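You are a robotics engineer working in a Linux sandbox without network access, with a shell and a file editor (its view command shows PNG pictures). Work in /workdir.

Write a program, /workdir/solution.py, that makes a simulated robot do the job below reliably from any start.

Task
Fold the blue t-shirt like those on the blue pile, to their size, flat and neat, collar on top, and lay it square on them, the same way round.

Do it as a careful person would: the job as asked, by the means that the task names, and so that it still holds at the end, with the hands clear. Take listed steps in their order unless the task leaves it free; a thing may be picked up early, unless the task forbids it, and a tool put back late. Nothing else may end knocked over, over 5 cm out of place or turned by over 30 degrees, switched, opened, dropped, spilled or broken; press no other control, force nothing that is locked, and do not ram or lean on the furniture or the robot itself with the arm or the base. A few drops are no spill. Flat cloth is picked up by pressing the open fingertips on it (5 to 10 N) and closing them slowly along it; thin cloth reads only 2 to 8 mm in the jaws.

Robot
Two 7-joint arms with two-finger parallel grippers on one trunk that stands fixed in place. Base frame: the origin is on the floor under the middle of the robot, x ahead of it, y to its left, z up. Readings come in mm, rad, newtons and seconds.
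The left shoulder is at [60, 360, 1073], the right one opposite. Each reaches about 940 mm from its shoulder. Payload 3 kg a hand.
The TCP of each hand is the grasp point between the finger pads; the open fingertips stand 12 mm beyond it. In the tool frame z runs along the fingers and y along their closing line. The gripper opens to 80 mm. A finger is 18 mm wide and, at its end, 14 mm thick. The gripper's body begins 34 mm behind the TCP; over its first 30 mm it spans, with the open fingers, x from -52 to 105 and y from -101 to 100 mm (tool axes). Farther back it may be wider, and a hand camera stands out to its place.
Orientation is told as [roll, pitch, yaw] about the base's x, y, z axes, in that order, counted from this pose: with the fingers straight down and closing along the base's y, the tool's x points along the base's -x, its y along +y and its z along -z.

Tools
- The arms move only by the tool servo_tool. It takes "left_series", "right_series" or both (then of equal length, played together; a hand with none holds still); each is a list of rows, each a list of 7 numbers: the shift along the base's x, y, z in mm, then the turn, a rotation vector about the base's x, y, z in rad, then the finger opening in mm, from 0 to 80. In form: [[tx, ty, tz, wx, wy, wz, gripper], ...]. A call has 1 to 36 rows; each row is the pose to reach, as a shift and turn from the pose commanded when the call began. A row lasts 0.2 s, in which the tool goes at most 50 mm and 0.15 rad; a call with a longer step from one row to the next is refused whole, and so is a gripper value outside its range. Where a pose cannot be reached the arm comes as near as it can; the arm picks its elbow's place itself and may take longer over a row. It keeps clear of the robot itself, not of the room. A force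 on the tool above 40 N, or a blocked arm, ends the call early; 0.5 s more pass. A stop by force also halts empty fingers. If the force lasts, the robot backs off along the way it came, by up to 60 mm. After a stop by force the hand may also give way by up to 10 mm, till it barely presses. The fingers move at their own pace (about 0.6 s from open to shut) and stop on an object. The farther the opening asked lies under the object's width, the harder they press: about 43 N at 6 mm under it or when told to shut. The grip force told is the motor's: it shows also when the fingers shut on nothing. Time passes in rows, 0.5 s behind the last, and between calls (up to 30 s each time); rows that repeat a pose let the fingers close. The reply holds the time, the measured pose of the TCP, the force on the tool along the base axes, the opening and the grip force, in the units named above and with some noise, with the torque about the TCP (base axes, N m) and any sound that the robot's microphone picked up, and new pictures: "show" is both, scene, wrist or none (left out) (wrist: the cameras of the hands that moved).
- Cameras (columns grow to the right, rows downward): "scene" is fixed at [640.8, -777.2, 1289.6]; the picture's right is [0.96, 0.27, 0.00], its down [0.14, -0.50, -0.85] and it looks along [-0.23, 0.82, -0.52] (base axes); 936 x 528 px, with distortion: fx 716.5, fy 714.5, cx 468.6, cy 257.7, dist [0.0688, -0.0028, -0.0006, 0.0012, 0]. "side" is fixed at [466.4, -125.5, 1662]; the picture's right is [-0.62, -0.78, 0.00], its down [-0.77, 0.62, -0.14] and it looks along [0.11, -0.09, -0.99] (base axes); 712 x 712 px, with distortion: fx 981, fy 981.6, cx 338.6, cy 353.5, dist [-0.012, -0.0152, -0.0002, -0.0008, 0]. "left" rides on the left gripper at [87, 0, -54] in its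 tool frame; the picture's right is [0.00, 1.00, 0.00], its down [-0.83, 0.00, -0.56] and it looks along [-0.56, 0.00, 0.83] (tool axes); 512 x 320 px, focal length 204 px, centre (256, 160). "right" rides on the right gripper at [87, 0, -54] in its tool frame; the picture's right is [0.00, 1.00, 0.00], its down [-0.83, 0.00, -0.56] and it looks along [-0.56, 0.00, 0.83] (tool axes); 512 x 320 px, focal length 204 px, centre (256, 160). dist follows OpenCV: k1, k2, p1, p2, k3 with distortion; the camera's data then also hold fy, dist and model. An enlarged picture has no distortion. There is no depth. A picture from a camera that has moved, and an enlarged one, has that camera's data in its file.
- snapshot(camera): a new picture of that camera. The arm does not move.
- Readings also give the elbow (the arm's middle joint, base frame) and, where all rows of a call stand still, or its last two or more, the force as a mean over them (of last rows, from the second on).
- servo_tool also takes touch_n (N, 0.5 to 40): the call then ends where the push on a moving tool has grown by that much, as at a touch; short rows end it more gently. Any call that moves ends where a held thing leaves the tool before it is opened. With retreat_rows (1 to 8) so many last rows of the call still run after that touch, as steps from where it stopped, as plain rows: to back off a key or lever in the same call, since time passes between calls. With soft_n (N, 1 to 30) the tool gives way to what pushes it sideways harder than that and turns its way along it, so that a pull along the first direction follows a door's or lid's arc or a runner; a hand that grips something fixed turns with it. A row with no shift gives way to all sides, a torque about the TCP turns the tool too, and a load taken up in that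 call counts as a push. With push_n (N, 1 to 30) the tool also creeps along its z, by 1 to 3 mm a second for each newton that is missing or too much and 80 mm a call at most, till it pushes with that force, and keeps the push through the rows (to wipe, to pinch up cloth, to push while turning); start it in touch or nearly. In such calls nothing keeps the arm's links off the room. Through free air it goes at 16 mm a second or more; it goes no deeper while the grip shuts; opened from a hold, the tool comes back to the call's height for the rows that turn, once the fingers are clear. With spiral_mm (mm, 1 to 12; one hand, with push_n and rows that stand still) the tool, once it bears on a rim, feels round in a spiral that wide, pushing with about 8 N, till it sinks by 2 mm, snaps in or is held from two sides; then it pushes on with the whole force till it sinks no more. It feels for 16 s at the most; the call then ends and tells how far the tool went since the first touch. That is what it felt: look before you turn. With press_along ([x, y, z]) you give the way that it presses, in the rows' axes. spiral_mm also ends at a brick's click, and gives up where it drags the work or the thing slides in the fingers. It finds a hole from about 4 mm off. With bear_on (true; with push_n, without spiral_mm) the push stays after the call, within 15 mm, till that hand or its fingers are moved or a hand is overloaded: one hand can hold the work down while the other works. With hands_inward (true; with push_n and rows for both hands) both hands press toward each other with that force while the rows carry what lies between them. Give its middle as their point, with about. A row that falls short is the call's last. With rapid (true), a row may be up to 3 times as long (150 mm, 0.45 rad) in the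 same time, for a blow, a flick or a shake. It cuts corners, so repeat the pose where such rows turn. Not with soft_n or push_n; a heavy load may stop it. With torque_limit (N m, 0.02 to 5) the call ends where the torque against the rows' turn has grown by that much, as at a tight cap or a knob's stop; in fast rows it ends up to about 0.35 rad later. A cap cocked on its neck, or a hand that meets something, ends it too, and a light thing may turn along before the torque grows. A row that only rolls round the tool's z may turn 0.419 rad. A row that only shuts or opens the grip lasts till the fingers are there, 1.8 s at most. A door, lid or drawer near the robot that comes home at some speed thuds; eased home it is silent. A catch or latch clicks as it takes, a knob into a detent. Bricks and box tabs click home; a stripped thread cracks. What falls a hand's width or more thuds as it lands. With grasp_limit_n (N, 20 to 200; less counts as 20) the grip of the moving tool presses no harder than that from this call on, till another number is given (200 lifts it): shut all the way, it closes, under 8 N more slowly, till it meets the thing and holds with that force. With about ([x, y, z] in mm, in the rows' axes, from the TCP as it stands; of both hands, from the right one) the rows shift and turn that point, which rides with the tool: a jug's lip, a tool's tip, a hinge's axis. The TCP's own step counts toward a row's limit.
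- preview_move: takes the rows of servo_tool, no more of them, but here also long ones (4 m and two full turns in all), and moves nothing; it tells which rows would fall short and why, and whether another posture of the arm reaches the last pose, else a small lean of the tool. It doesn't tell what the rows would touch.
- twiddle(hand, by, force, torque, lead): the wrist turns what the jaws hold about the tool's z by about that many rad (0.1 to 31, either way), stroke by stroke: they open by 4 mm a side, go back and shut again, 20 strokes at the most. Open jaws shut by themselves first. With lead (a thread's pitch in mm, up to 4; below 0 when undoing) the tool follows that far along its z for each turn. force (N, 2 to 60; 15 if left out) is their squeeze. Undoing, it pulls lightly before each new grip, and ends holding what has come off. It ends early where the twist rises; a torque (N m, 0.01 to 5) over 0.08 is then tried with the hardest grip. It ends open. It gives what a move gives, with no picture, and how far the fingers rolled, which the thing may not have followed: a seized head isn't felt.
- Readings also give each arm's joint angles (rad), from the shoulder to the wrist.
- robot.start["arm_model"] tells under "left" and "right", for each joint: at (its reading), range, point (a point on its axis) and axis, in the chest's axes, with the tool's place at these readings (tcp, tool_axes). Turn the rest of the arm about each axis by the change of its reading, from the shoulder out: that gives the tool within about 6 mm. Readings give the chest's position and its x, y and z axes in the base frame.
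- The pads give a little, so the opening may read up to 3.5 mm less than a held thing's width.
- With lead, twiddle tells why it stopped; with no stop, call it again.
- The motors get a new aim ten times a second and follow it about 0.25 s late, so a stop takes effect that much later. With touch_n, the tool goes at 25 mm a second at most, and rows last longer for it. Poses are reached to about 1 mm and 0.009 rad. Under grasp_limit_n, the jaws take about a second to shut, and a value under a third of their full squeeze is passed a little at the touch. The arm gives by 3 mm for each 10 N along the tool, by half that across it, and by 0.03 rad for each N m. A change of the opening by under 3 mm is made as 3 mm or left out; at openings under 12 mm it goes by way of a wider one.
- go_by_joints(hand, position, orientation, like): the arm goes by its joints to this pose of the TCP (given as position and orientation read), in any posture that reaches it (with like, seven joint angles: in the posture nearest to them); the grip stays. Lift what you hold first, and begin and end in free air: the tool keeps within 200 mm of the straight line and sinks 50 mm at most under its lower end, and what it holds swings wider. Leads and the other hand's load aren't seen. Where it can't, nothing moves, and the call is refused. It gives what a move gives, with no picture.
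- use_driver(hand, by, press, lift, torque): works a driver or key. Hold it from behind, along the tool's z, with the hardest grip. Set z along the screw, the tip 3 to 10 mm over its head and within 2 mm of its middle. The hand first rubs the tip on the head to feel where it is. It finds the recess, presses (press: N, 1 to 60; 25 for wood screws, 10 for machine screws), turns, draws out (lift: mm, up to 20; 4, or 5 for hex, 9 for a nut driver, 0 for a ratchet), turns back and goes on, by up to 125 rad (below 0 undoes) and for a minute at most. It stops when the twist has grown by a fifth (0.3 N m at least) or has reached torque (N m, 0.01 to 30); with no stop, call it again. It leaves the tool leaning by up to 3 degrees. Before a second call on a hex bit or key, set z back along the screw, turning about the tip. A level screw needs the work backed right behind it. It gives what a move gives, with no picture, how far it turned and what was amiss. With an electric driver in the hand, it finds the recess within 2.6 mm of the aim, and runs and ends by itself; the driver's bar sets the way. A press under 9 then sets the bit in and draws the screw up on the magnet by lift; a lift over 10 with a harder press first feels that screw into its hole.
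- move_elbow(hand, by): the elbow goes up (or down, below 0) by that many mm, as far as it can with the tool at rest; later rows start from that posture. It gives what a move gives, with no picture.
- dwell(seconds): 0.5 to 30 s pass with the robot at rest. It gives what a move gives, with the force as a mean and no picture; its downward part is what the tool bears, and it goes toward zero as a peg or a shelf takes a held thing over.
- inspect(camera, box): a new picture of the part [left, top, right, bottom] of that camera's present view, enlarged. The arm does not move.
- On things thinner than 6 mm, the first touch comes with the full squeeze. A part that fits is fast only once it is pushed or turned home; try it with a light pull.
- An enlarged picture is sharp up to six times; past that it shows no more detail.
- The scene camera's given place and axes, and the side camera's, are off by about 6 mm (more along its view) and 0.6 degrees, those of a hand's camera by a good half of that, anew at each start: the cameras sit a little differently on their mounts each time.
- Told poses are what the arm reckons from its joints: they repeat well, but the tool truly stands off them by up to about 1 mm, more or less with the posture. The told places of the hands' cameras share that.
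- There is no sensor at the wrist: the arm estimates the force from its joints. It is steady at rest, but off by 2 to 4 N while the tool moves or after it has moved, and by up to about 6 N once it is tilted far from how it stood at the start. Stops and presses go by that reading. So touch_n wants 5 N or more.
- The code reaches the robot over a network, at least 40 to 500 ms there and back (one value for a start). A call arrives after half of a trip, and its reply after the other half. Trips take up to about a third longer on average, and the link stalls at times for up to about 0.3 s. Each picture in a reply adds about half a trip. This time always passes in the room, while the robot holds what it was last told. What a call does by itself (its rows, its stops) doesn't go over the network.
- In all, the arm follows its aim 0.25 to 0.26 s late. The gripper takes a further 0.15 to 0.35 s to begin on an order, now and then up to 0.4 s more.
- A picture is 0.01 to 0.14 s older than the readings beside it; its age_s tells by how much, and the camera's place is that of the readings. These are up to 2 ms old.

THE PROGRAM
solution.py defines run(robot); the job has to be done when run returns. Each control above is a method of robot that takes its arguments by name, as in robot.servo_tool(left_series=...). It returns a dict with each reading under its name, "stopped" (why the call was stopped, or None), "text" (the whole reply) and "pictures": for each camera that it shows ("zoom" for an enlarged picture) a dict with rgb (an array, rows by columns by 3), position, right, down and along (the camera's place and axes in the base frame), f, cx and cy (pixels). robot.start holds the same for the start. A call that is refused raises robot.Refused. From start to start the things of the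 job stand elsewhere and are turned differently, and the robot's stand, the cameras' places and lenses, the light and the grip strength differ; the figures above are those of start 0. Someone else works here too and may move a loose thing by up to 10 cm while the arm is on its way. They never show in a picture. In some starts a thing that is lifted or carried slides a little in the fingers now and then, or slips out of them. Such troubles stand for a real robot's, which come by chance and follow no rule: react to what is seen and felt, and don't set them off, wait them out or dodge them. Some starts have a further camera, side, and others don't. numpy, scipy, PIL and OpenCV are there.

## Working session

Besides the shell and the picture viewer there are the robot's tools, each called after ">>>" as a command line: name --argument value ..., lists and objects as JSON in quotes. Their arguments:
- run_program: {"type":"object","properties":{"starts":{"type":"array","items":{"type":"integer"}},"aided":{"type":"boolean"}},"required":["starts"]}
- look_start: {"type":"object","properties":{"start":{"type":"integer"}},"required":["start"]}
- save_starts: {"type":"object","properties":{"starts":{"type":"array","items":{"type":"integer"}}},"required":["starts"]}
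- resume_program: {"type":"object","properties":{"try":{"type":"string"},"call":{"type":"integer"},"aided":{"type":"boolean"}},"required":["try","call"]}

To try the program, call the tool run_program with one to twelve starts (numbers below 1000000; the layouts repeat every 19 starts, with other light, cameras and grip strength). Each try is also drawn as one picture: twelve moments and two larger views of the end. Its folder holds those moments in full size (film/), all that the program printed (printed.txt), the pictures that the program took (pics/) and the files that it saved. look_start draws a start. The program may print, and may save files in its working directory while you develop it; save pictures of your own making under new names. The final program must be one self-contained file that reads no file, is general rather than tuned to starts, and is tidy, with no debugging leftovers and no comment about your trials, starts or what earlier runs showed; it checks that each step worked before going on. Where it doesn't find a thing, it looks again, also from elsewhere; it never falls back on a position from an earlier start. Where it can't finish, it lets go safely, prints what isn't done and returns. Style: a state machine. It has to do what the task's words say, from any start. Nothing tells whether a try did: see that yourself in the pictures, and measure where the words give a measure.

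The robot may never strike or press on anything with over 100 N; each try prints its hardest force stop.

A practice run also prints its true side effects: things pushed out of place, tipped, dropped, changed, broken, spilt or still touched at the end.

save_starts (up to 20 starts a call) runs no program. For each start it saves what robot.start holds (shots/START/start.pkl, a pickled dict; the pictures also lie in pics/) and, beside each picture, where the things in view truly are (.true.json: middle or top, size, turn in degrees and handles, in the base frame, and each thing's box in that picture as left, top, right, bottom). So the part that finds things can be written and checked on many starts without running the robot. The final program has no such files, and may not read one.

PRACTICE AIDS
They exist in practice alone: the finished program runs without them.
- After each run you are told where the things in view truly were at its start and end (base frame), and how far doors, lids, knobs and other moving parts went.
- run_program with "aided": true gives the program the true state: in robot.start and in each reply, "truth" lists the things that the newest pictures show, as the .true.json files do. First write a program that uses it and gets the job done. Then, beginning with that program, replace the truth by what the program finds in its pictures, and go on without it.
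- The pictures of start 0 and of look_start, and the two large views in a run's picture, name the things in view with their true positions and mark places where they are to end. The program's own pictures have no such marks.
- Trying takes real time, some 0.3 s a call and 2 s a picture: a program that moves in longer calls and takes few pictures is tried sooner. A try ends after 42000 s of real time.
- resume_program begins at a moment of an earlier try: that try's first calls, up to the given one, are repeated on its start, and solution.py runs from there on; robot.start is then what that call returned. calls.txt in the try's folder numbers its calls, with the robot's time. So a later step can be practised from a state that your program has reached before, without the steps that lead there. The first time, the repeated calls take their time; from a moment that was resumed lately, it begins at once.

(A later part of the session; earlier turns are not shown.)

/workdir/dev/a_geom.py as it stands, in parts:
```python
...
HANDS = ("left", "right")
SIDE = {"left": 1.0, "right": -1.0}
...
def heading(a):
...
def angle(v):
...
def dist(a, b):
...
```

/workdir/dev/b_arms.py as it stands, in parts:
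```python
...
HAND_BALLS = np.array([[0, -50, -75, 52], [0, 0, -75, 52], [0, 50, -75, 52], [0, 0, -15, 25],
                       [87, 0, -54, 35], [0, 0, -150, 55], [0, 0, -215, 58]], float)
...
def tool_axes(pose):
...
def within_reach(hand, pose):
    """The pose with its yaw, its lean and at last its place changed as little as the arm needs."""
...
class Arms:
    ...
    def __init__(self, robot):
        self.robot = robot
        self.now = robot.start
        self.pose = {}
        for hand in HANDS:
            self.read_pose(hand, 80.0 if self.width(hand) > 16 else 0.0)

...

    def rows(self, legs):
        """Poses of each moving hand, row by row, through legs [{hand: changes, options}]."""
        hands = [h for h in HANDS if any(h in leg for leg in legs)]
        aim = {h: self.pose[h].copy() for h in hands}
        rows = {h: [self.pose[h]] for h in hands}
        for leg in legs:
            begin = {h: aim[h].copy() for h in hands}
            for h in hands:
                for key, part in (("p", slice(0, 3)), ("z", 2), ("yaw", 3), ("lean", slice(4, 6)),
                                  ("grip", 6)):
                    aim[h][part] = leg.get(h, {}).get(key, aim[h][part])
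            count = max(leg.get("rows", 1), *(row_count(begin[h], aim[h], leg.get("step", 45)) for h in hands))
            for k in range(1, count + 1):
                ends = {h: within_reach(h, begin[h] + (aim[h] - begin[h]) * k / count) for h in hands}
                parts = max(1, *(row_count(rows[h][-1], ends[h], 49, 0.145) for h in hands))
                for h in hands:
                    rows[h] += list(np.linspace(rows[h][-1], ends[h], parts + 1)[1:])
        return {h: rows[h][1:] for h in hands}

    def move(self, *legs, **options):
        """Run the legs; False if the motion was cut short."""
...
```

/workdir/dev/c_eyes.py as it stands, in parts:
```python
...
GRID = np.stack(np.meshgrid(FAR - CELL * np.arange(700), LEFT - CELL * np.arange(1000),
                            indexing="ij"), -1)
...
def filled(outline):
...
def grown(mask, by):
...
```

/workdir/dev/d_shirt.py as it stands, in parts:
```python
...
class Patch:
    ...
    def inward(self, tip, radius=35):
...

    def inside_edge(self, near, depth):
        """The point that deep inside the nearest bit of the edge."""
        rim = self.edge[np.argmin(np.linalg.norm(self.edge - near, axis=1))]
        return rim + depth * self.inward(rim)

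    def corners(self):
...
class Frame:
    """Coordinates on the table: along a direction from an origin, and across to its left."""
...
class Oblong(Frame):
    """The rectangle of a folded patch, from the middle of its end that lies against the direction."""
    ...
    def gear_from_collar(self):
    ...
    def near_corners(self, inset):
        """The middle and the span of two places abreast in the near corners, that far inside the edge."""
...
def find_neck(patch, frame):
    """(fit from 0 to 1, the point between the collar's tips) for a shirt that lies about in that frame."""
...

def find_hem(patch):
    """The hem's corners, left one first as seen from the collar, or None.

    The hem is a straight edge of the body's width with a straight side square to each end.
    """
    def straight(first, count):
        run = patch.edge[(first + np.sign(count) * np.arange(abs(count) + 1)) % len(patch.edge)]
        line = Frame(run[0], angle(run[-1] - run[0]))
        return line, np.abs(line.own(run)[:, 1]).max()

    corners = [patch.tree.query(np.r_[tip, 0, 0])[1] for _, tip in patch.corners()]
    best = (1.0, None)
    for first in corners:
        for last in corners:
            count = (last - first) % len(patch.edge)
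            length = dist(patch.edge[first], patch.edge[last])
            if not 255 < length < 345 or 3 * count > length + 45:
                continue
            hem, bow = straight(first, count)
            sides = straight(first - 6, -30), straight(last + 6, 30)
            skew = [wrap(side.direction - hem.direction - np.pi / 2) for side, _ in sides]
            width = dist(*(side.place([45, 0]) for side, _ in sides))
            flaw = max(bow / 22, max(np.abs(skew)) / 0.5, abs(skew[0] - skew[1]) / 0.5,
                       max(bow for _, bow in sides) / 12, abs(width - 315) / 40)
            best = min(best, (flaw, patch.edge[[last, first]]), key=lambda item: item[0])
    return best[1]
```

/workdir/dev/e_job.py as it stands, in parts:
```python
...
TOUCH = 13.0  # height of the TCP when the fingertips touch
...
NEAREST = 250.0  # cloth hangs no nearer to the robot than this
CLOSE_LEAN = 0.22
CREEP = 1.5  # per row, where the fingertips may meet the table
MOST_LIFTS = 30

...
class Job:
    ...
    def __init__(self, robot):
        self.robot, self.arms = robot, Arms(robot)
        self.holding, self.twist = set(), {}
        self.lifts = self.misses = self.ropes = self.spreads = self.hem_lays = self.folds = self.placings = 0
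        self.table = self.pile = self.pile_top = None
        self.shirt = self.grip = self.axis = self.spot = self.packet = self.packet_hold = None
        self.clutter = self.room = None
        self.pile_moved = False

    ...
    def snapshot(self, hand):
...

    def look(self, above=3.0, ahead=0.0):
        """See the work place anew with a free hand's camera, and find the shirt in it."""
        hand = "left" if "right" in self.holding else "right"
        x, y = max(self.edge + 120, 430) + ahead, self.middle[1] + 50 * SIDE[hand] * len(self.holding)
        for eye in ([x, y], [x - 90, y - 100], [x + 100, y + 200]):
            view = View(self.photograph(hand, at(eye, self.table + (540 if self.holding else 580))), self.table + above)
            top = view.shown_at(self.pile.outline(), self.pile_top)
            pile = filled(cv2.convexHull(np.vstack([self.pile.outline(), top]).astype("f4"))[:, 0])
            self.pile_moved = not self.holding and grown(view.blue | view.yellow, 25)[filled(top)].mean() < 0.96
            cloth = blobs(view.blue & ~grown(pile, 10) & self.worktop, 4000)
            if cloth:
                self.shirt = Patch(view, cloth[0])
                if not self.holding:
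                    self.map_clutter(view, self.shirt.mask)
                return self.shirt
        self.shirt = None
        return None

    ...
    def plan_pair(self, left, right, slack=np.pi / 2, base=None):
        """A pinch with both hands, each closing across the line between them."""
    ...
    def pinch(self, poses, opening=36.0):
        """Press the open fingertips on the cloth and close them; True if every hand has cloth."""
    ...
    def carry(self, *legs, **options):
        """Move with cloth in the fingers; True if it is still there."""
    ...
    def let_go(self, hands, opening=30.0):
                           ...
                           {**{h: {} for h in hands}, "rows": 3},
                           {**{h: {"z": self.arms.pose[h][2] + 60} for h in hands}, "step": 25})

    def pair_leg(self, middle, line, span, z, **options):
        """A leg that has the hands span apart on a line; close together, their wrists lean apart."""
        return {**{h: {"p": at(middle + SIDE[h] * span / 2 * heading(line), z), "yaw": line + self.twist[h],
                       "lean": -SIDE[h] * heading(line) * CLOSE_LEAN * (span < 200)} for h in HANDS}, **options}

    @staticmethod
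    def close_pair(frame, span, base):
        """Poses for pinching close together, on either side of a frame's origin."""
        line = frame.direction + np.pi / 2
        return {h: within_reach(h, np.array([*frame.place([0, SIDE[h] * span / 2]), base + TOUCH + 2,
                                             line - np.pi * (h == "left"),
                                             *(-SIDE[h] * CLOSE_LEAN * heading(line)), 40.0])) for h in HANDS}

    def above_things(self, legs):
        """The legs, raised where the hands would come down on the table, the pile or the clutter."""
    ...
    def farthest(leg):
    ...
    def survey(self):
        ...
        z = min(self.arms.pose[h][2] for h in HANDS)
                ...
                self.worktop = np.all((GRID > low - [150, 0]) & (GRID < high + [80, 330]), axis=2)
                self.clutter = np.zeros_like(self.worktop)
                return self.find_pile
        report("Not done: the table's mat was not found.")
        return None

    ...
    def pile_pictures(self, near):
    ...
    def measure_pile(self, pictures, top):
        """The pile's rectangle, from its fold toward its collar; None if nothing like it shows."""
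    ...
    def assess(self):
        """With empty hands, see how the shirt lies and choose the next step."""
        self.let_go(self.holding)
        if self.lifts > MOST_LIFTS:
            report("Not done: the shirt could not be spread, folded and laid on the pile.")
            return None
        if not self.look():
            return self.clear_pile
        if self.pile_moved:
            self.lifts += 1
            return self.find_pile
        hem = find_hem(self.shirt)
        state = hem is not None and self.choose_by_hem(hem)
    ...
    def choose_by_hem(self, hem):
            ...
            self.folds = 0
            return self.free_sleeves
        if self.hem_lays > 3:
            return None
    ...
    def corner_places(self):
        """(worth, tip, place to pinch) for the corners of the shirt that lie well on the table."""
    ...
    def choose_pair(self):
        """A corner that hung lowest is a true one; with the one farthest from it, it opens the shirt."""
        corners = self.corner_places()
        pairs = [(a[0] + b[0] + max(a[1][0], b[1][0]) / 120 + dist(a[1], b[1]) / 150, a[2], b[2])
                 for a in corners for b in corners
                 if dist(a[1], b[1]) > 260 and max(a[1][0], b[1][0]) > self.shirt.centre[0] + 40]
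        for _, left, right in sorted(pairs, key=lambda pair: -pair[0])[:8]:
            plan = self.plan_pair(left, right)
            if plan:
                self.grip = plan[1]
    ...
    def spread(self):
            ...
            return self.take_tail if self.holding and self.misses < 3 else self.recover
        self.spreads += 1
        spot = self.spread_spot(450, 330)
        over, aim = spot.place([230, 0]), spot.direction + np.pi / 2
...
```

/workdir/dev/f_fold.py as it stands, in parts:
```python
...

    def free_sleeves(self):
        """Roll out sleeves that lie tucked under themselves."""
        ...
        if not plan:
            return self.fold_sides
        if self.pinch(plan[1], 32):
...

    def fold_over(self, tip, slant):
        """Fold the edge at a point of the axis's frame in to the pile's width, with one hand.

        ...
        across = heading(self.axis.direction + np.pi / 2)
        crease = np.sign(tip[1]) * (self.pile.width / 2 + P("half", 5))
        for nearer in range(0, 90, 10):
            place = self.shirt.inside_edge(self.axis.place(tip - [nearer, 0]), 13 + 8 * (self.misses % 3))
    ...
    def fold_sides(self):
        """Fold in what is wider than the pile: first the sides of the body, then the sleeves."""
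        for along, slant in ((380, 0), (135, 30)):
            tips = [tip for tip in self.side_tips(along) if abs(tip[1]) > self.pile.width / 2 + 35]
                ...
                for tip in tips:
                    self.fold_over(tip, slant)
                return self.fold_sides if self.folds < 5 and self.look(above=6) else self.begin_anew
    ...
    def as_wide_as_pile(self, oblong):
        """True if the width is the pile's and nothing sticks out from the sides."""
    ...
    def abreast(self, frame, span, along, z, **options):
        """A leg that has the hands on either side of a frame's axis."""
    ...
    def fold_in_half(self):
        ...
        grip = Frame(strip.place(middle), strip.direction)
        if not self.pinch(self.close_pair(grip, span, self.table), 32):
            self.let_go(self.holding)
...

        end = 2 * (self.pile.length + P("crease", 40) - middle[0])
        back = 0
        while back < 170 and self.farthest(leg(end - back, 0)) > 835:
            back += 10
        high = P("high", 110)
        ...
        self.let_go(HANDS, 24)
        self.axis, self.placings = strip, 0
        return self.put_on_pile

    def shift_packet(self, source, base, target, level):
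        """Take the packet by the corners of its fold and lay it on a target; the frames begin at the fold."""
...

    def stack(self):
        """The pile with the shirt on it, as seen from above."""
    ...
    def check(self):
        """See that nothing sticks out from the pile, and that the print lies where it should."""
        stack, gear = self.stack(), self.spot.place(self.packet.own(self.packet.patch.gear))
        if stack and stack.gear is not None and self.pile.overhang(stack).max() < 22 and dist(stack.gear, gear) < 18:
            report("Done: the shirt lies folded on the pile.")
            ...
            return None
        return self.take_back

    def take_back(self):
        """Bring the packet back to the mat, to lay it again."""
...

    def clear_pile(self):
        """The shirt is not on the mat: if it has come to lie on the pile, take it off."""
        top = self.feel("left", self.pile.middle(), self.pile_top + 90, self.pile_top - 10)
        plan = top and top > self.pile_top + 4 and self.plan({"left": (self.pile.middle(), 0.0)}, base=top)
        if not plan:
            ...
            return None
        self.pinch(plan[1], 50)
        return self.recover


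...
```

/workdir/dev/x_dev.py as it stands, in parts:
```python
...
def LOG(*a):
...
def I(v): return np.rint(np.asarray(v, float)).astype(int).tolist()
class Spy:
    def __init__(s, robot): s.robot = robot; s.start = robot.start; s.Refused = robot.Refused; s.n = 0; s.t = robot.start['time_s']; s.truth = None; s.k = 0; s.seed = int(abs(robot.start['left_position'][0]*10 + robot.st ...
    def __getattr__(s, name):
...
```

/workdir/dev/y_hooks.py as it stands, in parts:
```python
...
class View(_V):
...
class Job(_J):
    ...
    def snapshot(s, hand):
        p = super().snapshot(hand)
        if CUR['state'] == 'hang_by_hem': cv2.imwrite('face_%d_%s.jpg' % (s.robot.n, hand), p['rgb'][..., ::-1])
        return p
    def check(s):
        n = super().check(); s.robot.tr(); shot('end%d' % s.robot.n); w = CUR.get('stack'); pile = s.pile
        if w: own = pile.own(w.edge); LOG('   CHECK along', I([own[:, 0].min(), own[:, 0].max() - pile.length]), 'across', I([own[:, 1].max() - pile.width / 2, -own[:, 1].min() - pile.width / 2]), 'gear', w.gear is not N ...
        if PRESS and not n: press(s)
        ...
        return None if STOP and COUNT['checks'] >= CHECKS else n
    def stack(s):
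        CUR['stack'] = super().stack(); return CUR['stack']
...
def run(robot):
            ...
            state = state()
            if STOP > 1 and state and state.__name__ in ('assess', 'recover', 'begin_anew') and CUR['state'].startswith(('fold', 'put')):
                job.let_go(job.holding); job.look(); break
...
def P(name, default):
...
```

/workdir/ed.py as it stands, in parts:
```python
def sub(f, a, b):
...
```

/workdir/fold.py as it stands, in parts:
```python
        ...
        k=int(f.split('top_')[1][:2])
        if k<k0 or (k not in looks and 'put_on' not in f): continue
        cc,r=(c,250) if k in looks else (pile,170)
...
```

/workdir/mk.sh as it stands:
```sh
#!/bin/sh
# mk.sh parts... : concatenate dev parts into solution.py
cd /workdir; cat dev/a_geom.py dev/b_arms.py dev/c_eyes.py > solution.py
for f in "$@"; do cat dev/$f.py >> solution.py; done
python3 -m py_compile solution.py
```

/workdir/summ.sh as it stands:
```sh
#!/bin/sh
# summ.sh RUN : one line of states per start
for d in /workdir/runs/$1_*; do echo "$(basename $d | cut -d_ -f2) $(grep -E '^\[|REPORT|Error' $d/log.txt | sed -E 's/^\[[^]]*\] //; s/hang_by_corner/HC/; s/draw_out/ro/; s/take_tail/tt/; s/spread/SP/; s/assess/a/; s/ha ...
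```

View /workdir/v/a.jpg

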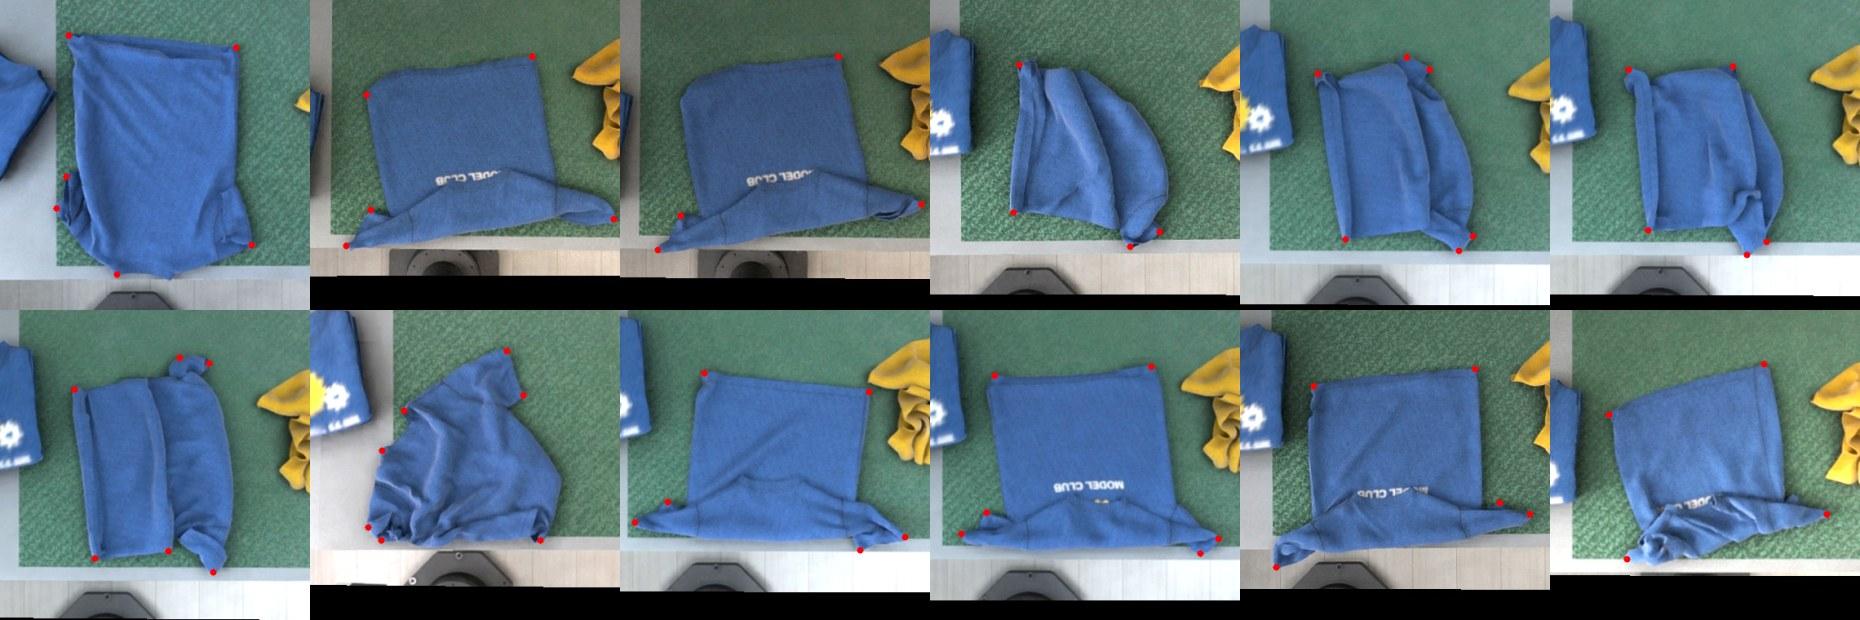

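```bash
cd /workdir; cp -r dev dev_027; python3 - <<'E'
from ed import sub
# ---- hem and pair choice
sub('d_shirt','''def find_hem(patch):
    """The hem's corners, left one first as seen from the collar, or None.

    The hem is a straight edge of the body's width with a straight side square to each end.
    """
    def straight(first, count):
        run = patch.edge[(first + np.sign(count) * np.arange(abs(count) + 1)) % len(patch.edge)]
        line = Frame(run[0], angle(run[-1] - run[0]))
        return line, np.abs(line.own(run)[:, 1]).max()

    corners = [patch.tree.query(np.r_[tip, 0, 0])[1] for _, tip in patch.corners()]
''','''def find_hem(patch, expected=None):
    """The hem's corners, left one first as seen from the collar, or None.

    The hem is a straight edge of the body's width with a straight side square to each end.
    Less is asked of an edge whose middle lies where the hem is expected.
    """
    corners = [patch.nearest(tip) for _, tip in patch.corners()]
''')
sub('d_shirt','''            hem, bow = straight(first, count)
            sides = straight(first - 6, -30), straight(last + 6, 30)
''','''            hem, bow = patch.chord(first, count)
            sides = patch.chord(first - 6, -30), patch.chord(last + 6, 30)
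''')
sub('d_shirt','''            best = min(best, (flaw,''','''            if expected is not None and dist(hem.place([length / 2, 0]), expected) < 45:
                flaw /= 2
            best = min(best, (flaw,''')
sub('d_shirt','best = (1.0, None)','best = (0.95, None)')
sub('d_shirt','''    def inside_edge(self, near, depth):
        """The point that deep inside the nearest bit of the edge."""
        rim = self.edge[np.argmin(np.linalg.norm(self.edge - near, axis=1))]
        return rim + depth * self.inward(rim)
''','''    def nearest(self, point):
        return int(np.argmin(np.linalg.norm(self.edge - point, axis=1)))

    def inside_edge(self, near, depth):
        """The point that deep inside the nearest bit of the edge."""
        rim = self.edge[self.nearest(near)]
        return rim + depth * self.inward(rim)

    def chord(self, first, count):
        """The line through a run of edge points, and how far the run bows from it."""
        run = self.edge[(first + np.sign(count) * np.arange(abs(count) + 1)) % len(self.edge)]
        line = Frame(run[0], angle(run[-1] - run[0]))
        return line, np.abs(line.own(run)[:, 1]).max()

    def is_plain(self, tip):
        """True for a corner between two long straight edges, which a sleeve's tip is not."""
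        return all(self.chord(self.nearest(tip) + 3 * way, 41 * way)[1] < 14 for way in (1, -1))
''')
sub('e_job','''        """A corner that hung lowest is a true one; with the one farthest from it, it opens the shirt."""
        corners = self.corner_places()
        pairs = [(a[0] + b[0] + max(a[1][0], b[1][0]) / 120 + dist(a[1], b[1]) / 150, a[2], b[2])
                 for a in corners for b in corners
                 if dist(a[1], b[1]) > 260 and max(a[1][0], b[1][0]) > self.shirt.centre[0] + 40]
        for _, left, right in sorted(pairs, key=lambda pair: -pair[0])[:8]:
            plan = self.plan_pair(left, right)
''','''        """Choose a corner that hung lowest, a sleeve if possible, and the one farthest from it."""
        corners = self.corner_places()
        lowest = [(worth + tip[0] / 120 - 1.5 * self.shirt.is_plain(tip), tip, place)
                  for worth, tip, place in corners if tip[0] > self.shirt.centre[0] + 40]
        pairs = [(a[0] + b[0] + dist(a[1], b[1]) / 110, a[2], b[2])
                 for a in lowest for b in corners if dist(a[1], b[1]) > 260 and b[1][0] < a[1][0]]
        for _, a, b in sorted(pairs, key=lambda pair: -pair[0])[:5]:
            plan = self.plan_pair(a, b) or self.plan_pair(b, a)
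''')
sub('e_job','''        """With empty hands, see how the shirt lies and choose the next step."""
        self.let_go(self.holding)
''','''        """With empty hands, see how the shirt lies and choose the next step."""
        laid_hem = sum(self.arms.place(h)[:2] for h in HANDS) / 2 if self.hem_lays and self.holding else None
        self.let_go(self.holding)
''')
sub('e_job','hem = find_hem(self.shirt)','hem = find_hem(self.shirt, laid_hem)')
sub('e_job','''        self.spreads += 1
''','''        self.spreads, self.hem_lays = self.spreads + 1, 0
''')
sub('e_job','if self.hem_lays > 3:','if self.hem_lays > 2:')
sub('e_job','return self.free_sleeves','return self.fold_sides')
# ---- looking
sub('e_job','''    def look(self, above=3.0, ahead=0.0):
        """See the work place anew with a free hand's camera, and find the shirt in it."""
        hand = "left" if "right" in self.holding else "right"
        x, y = max(self.edge + 120, 430) + ahead, self.middle[1] + 50 * SIDE[hand] * len(self.holding)
''','''    def look(self, hand="right", above=3.0, over=None):
        """See the work place anew with a free hand's camera, and find the shirt in it."""
        x, y = (max(self.edge + 120, 430), self.middle[1] + 50 * len(self.holding)) if over is None else over
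''')
sub('e_job','''        if not self.look():
            return self.recover
''','''        if not self.look("left"):
            return self.recover
''')
sub('e_job','''            self.pile_moved = not self.holding and grown(view.blue | view.yellow, 25)[filled(top)].mean() < 0.96
''','''            in_place = grown(view.blue | view.yellow | ~view.seen, 25)[filled(top)].mean() > 0.96
            self.pile_moved = not (self.holding or in_place)
''')
# ---- wall
sub('b_arms','''        self.pose = {}
''','''        self.pose = {}
        self.bound = np.inf  # no part of a hand goes farther ahead
''')
sub('b_arms','''    def rows(self, legs):''','''    def allowed(self, hand, pose):
        pose = within_reach(hand, pose)
        front = pose[0] + np.max(HAND_BALLS[:, :3] @ tool_axes(pose)[0] + HAND_BALLS[:, 3])
        pose[0] -= max(0.0, front - self.bound)
        return pose

    def rows(self, legs):''')
sub('b_arms','ends = {h: within_reach(h, begin','ends = {h: self.allowed(h, begin')
sub('e_job','''                self.clutter = np.zeros_like(self.worktop)
''','''                self.clutter = np.zeros_like(self.worktop)
                self.arms.bound = self.edge + WORK_DEPTH
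''')
sub('e_job','''CLOSE_LEAN = 0.22''','''WORK_DEPTH = 675.0  # of the free room behind the table's edge
CLOSE_LEAN = 0.22''')
sub('e_job','self.hem_lays = self.folds = self.placings = 0','self.hem_lays = self.folds = 0')
sub('e_job',' = self.packet_hold = None',' = None')
s=open('dev/f_fold.py').read()
a=s.index('    def free_sleeves'); b=s.index('    def fold_over'); s=s[:a]+s[b:]
a=s.index('    def shift_packet'); b=s.index('    def stack')
s=s[:a]+'''    def take_packet(self):
        """Measure the pile and the folded packet with one camera, and pinch the corners of the packet's fold."""
        pile = self.measure_pile(self.pile_pictures(self.pile.middle()), self.pile_top)
        if not pile:
            return self.find_pile
        self.pile = pile
        if not self.look("left", 15, self.spot.origin):
            return self.begin_anew
        packet = self.packet = Oblong(self.shirt, self.spot.direction)
        if not (self.as_wide_as_pile(packet) and -8 < packet.length - pile.length < 32 and self.shirt.gear is not None
                and dist(packet.gear_from_collar(), pile.gear_from_collar()) < 24):
            return self.begin_anew
        middle, span = packet.near_corners(20)
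        self.spot = Frame(packet.place([18 + 5 * (self.misses % 3), middle[1]]), packet.direction)
        if self.pinch(self.close_pair(self.spot, span), GATHER):
            return self.lay_on_pile
        self.let_go(self.holding, GATHER)
        return self.take_packet if self.misses < 3 else self.begin_anew

    def hanging_sides(self, frame, z):
        """How far the hanging packet's lower corners, at height z, reach to the left and right of a frame."""
        sides = []
        for hand in HANDS:
            own = frame.own(GRID[ndi.binary_opening(View([self.snapshot(hand)], z).blue, iterations=2)])
            sides.append(np.max(SIDE[hand] * own[np.all(np.abs(own) < [70, 140], axis=1), 1], initial=0))
        return sides

    def lay_on_pile(self):
        """Hang the packet, touch its collar down on the pile's, and draw it out toward the fold."""
        pile, packet, grip, span = self.pile, self.packet, self.spot, self.span() + 2
        held = packet.own(grip.origin) + [GATHER / 2, 0]
        length = packet.length - held[0]
        top = self.pile_top + length + 55

        def leg(frame, along, z, lean=0.0, **options):
            leg = self.abreast(frame, span, along, z, **options)
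            for hand in HANDS:
                leg[hand]["lean"] += lean * heading(frame.direction)
            return leg

        if not self.carry(leg(grip, 25, self.table + 80, step=25), leg(grip, 110, self.table + length, step=30),
                          leg(grip, 125, top, step=30)):
            return self.recover
        left, right = self.hanging_sides(Frame(grip.place([125, -held[1]]), grip.direction), top - length + 12)
        skew = np.clip((left - right) / 270, -0.14, 0.14) if min(left, right) > 50 else 0.0
        goal = Frame(pile.place(held + [(pile.length - packet.length) / 2 - 4, 0]), pile.direction - skew)
        far = length + 10
        while far > 100 and self.farthest(leg(goal, far, 0)) > 915:
            far -= 5
        lean = np.clip((self.farthest(leg(goal, far, 0)) - 790) / 150, 0, 0.75)
        if not self.carry(leg(Frame(goal.place([0, -40]), goal.direction), far, top, lean, step=35),
                          leg(goal, far, top, lean, rows=3), leg(goal, far, top, lean, rows=2),
                          *(leg(goal, min(along * length, far), self.pile_top + up * length, part * lean, step=20)
                            for along, up, part in LAYING_PATH),
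                          leg(goal, 0, self.pile_top + 30, step=10)):
            return self.recover
        unroll = leg(goal, -0.7 * GATHER, self.pile_top + 30)
        self.arms.move({**{h: {**unroll[h], "grip": GATHER} for h in HANDS}, "rows": 4})
        self.let_go(HANDS, GATHER)
        return self.check

'''+s[b:]
a=s.index('    def take_back'); b=s.index('    def clear_pile'); s=s[:a]+s[b:]
open('dev/f_fold.py','w').write(s)
sub('f_fold','return self.take_back','return self.clear_pile')
sub('f_fold','''"""The shirt is not on the mat: if it has come to lie on the pile, take it off."""''','''"""If the shirt lies on the pile, but not as it should, take it off."""''')
sub('f_fold','top > self.pile_top + 4 and','top > self.pile_top + 3 and')
sub('f_fold','''        self.pinch(plan[1], 50)
''','''        self.pinch(plan[1], 50)
        self.hem_lays = self.spreads = 0
''')
sub('f_fold','''        self.axis, self.placings = strip, 0
        return self.put_on_pile''','''        self.spot = Frame(grip.place([end / 2 - back, 0]), grip.direction)
        return self.take_packet''')
sub('f_fold','''        while back < 170 and self.farthest(leg(end - back, 0)) > 835:
            back += 10''','''        while back < 170 and (self.farthest(leg(end - back, 0)) > 835
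                              or grip.place([end - back, 0])[0] > self.arms.bound - 125):
            back += 10''')
sub('f_fold','self.close_pair(grip, span, self.table)','self.close_pair(grip, span)')
sub('e_job','''    @staticmethod
    def close_pair(frame, span, base):''','''    def close_pair(self, frame, span):''')
sub('e_job','base + TOUCH + 2,\n','self.table + TOUCH + 2,\n')
sub('e_job','''MOST_LIFTS = 30''','''GATHER = 50.0  # the opening with which the folded packet is pinched
# Along and up in lengths of the hanging packet, and the part of the hands' lean that is left.
LAYING_PATH = ((1.1, 1.08, 1.0), (0.82, 0.93, 1.0), (0.5, 0.69, 0.6), (0.23, 0.42, 0.2), (0.05, 0.23, 0.0))
MOST_LIFTS = 140''')
sub('f_fold','P("crease", 40)','P("crease", 35)')
sub('f_fold','def fold_over(self, tip, slant):','def fold_over(self, tip, crease, slant):')
sub('f_fold','''        crease = np.sign(tip[1]) * (self.pile.width / 2 + P("half", 5))
''','')
sub('f_fold','''in to the pile's width, with one hand.''','''in over a crease, with one hand.''')
sub('f_fold','''        for along, slant in ((380, 0), (135, 30)):''','''        fit, neck = find_neck(self.shirt, self.axis)
        if fit > 0.75 and dist(neck, self.axis.origin) > 15:
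            self.axis = Frame(neck, self.axis.direction)
        for along, half, slant in ((380, self.pile.width / 2 + 1, 0), (135, self.pile.width / 2 + P("half", -1), P("slant", 25))):''')
sub('f_fold','self.fold_over(tip, slant)','self.fold_over(tip, np.sign(tip[1]) * half, slant)')
sub('f_fold','''        stack, gear = self.stack(), self.spot.place(self.packet.own(self.packet.patch.gear))
''','''        gear = self.pile.place(self.packet.gear_from_collar() + [(self.pile.length + self.packet.length) / 2, 0])
        stack = self.stack()
''')
# ---- hooks
sub('y_hooks',"I(s.spot.own(w.gear) - s.packet.own(s.packet.patch.gear))","I(pile.own(w.gear) - s.packet.gear_from_collar() - [(pile.length + s.packet.length) / 2, 0])")
sub('y_hooks',"    def stack(s):","""    def hanging_sides(s, *a):
        r = super().hanging_sides(*a); LOG('   SIDES', I(r)); return r
    def stack(s):""")
sub('y_hooks',"if CUR['state'] == 'hang_by_hem': cv2.imwrite('face_%d_%s.jpg'","if CUR['state'] == 'lay_on_pile': cv2.imwrite('hang_%d_%s.jpg'")
sub('y_hooks',"('fold', 'put')","('fold', 'take_p')")
sub('x_dev',"s.seed = int(abs(robot.start['left_position'][0]*10 + robot.start['right_position'][1]*10))","s.seed = int(robot.start['pictures']['scene']['rgb'].sum()) if robot.start['pictures'].get('scene') else 0")
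E
sed -i 's/s\/put_on_pile\/PUT\//s\/take_packet\/TP\/; s\/lay_on_pile\/PUT\/; s\/put_on_pile\/PUT\//' summ.sh; sed -i "s/'put_on' not in f/'put_on' not in f and 'take_pa' not in f/" fold.py
cat > dev/z_exp.py <<'E'
STOP = 1; TLIMIT = 7500; MOST_LIFTS = 50; CHECKS = 2
TRIAL = {'slant': [25, 12]}
E
./mk.sh d_shirt e_job f_fold x_dev y_hooks z_exp; python3 synth.py runs/021_start66 364 -31 0.03; python3 fake.py /tmp/syn 4 4 5 5 6 7 7 7 7 | cut -c1-200 | tail -22; grep -n "self.look(" dev/e_job.py dev/f_fold.py
```

```text
   pinch {'l': ([492, 160, 753], 3.0, [-3.1, -0.0, -0.0], 0)}
   let go {'l': ([473, -29, 765], 3.0)}
   pinch {'l': ([503, -214, 753], 3.0, [-3.1, 0.2, 0.0], 0)}
   let go {'l': ([473, -28, 765], 3.0)}
   look 5 area 76 gear None None
[11/111 #55] fold_sides
[11/111 #55] fold_in_half
   oblong L 425 W 183 out 1 fill 0.98 [365, -31] 0.03 91/-91 92/-91 92/-92 91/-92 91/-91 91/-91 91/-92 gear False
   pinch {'l': ([397, 45, 753], 3.0, [-1.5, 0.0, -0.2], 0), 'r': ([402, -105, 753], 3.0, [1.6, -0.0, 0.2], 0)}
   let go {'l': ([834, 60, 778], 3.0), 'r': ([839, -92, 778], 3.0)}
[11/132 #62] take_packet
   pile ([629, 308], '-62.9', [188, 227], '0.90') top 756 table 740 edge 336
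   look 7 area 41 gear [594, -9] None
   oblong L 226 W 181 out 1 fill 1.00 [515, -27] 0.03 91/-91 90/-90 91/-91 90/-90 90/-90 90/-91 91/-90 gear [79, 15]
   pinch {'l': ([531, 45, 753], 3.0, [-1.5, 0.0, -0.2], 0), 'r': ([535, -98, 753], 3.0, [1.6, -0.0, 0.2], 0)}
[13/151 #75] lay_on_pile
   SIDES [114, 114]
   let go {'l': ([499, 323, 786], np.float64(50.0)), 'r': ([565, 194, 786], np.float64(50.0))}
[14/165 #81] check
REPORT Done: the shirt lies folded on the pile.
   CHECK along [4, -4] across [-1, -2] gear [3, 6] pilegear [-145, 21]

dev/e_job.py:339:        if not self.look():
dev/e_job.py:438:        if not self.look("left"):
dev/f_fold.py:45:                return self.fold_sides if self.folds < 5 and self.look(above=6) else self.begin_anew
dev/f_fold.py:72:            return self.fold_in_half if self.misses < 3 and self.look(above=6) else self.begin_anew
dev/f_fold.py:96:        if not self.look("left", 15, self.spot.origin):
```

```bash
cd /workdir && ls && wc -l dev/*.py solution.py
```

```text
__pycache__
cp.py
cp2.py
dev
dev_014
dev_020
dev_021
dev_025
dev_027
ed.py
ev.py
evh.py
evm.py
fake.py
fh.py
fold.py
mk.sh
mont.py
offl.py
one.py
pics
pk.py
reach.py
runs
shots
side.py
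solution.py
sp.py
spv.py
start0
summ.sh
synth.py
tmatch.py
tops.py
tv.py
v
zoomtop.py
    45 dev/a_geom.py
   277 dev/b_arms.py
   153 dev/base.py
   107 dev/c_eyes.py
   158 dev/d_shirt.py
    16 dev/e1.py
    12 dev/e2.py
    22 dev/e3.py
    27 dev/e4.py
    49 dev/e5.py
    15 dev/e6.py
    13 dev/e7.py
    25 dev/e8.py
   517 dev/e_job.py
   187 dev/f_fold.py
    24 dev/x_dev.py
    57 dev/x_exp.py
    84 dev/y_hooks.py
     2 dev/z_exp.py
  1401 solution.py
  3191 total
```

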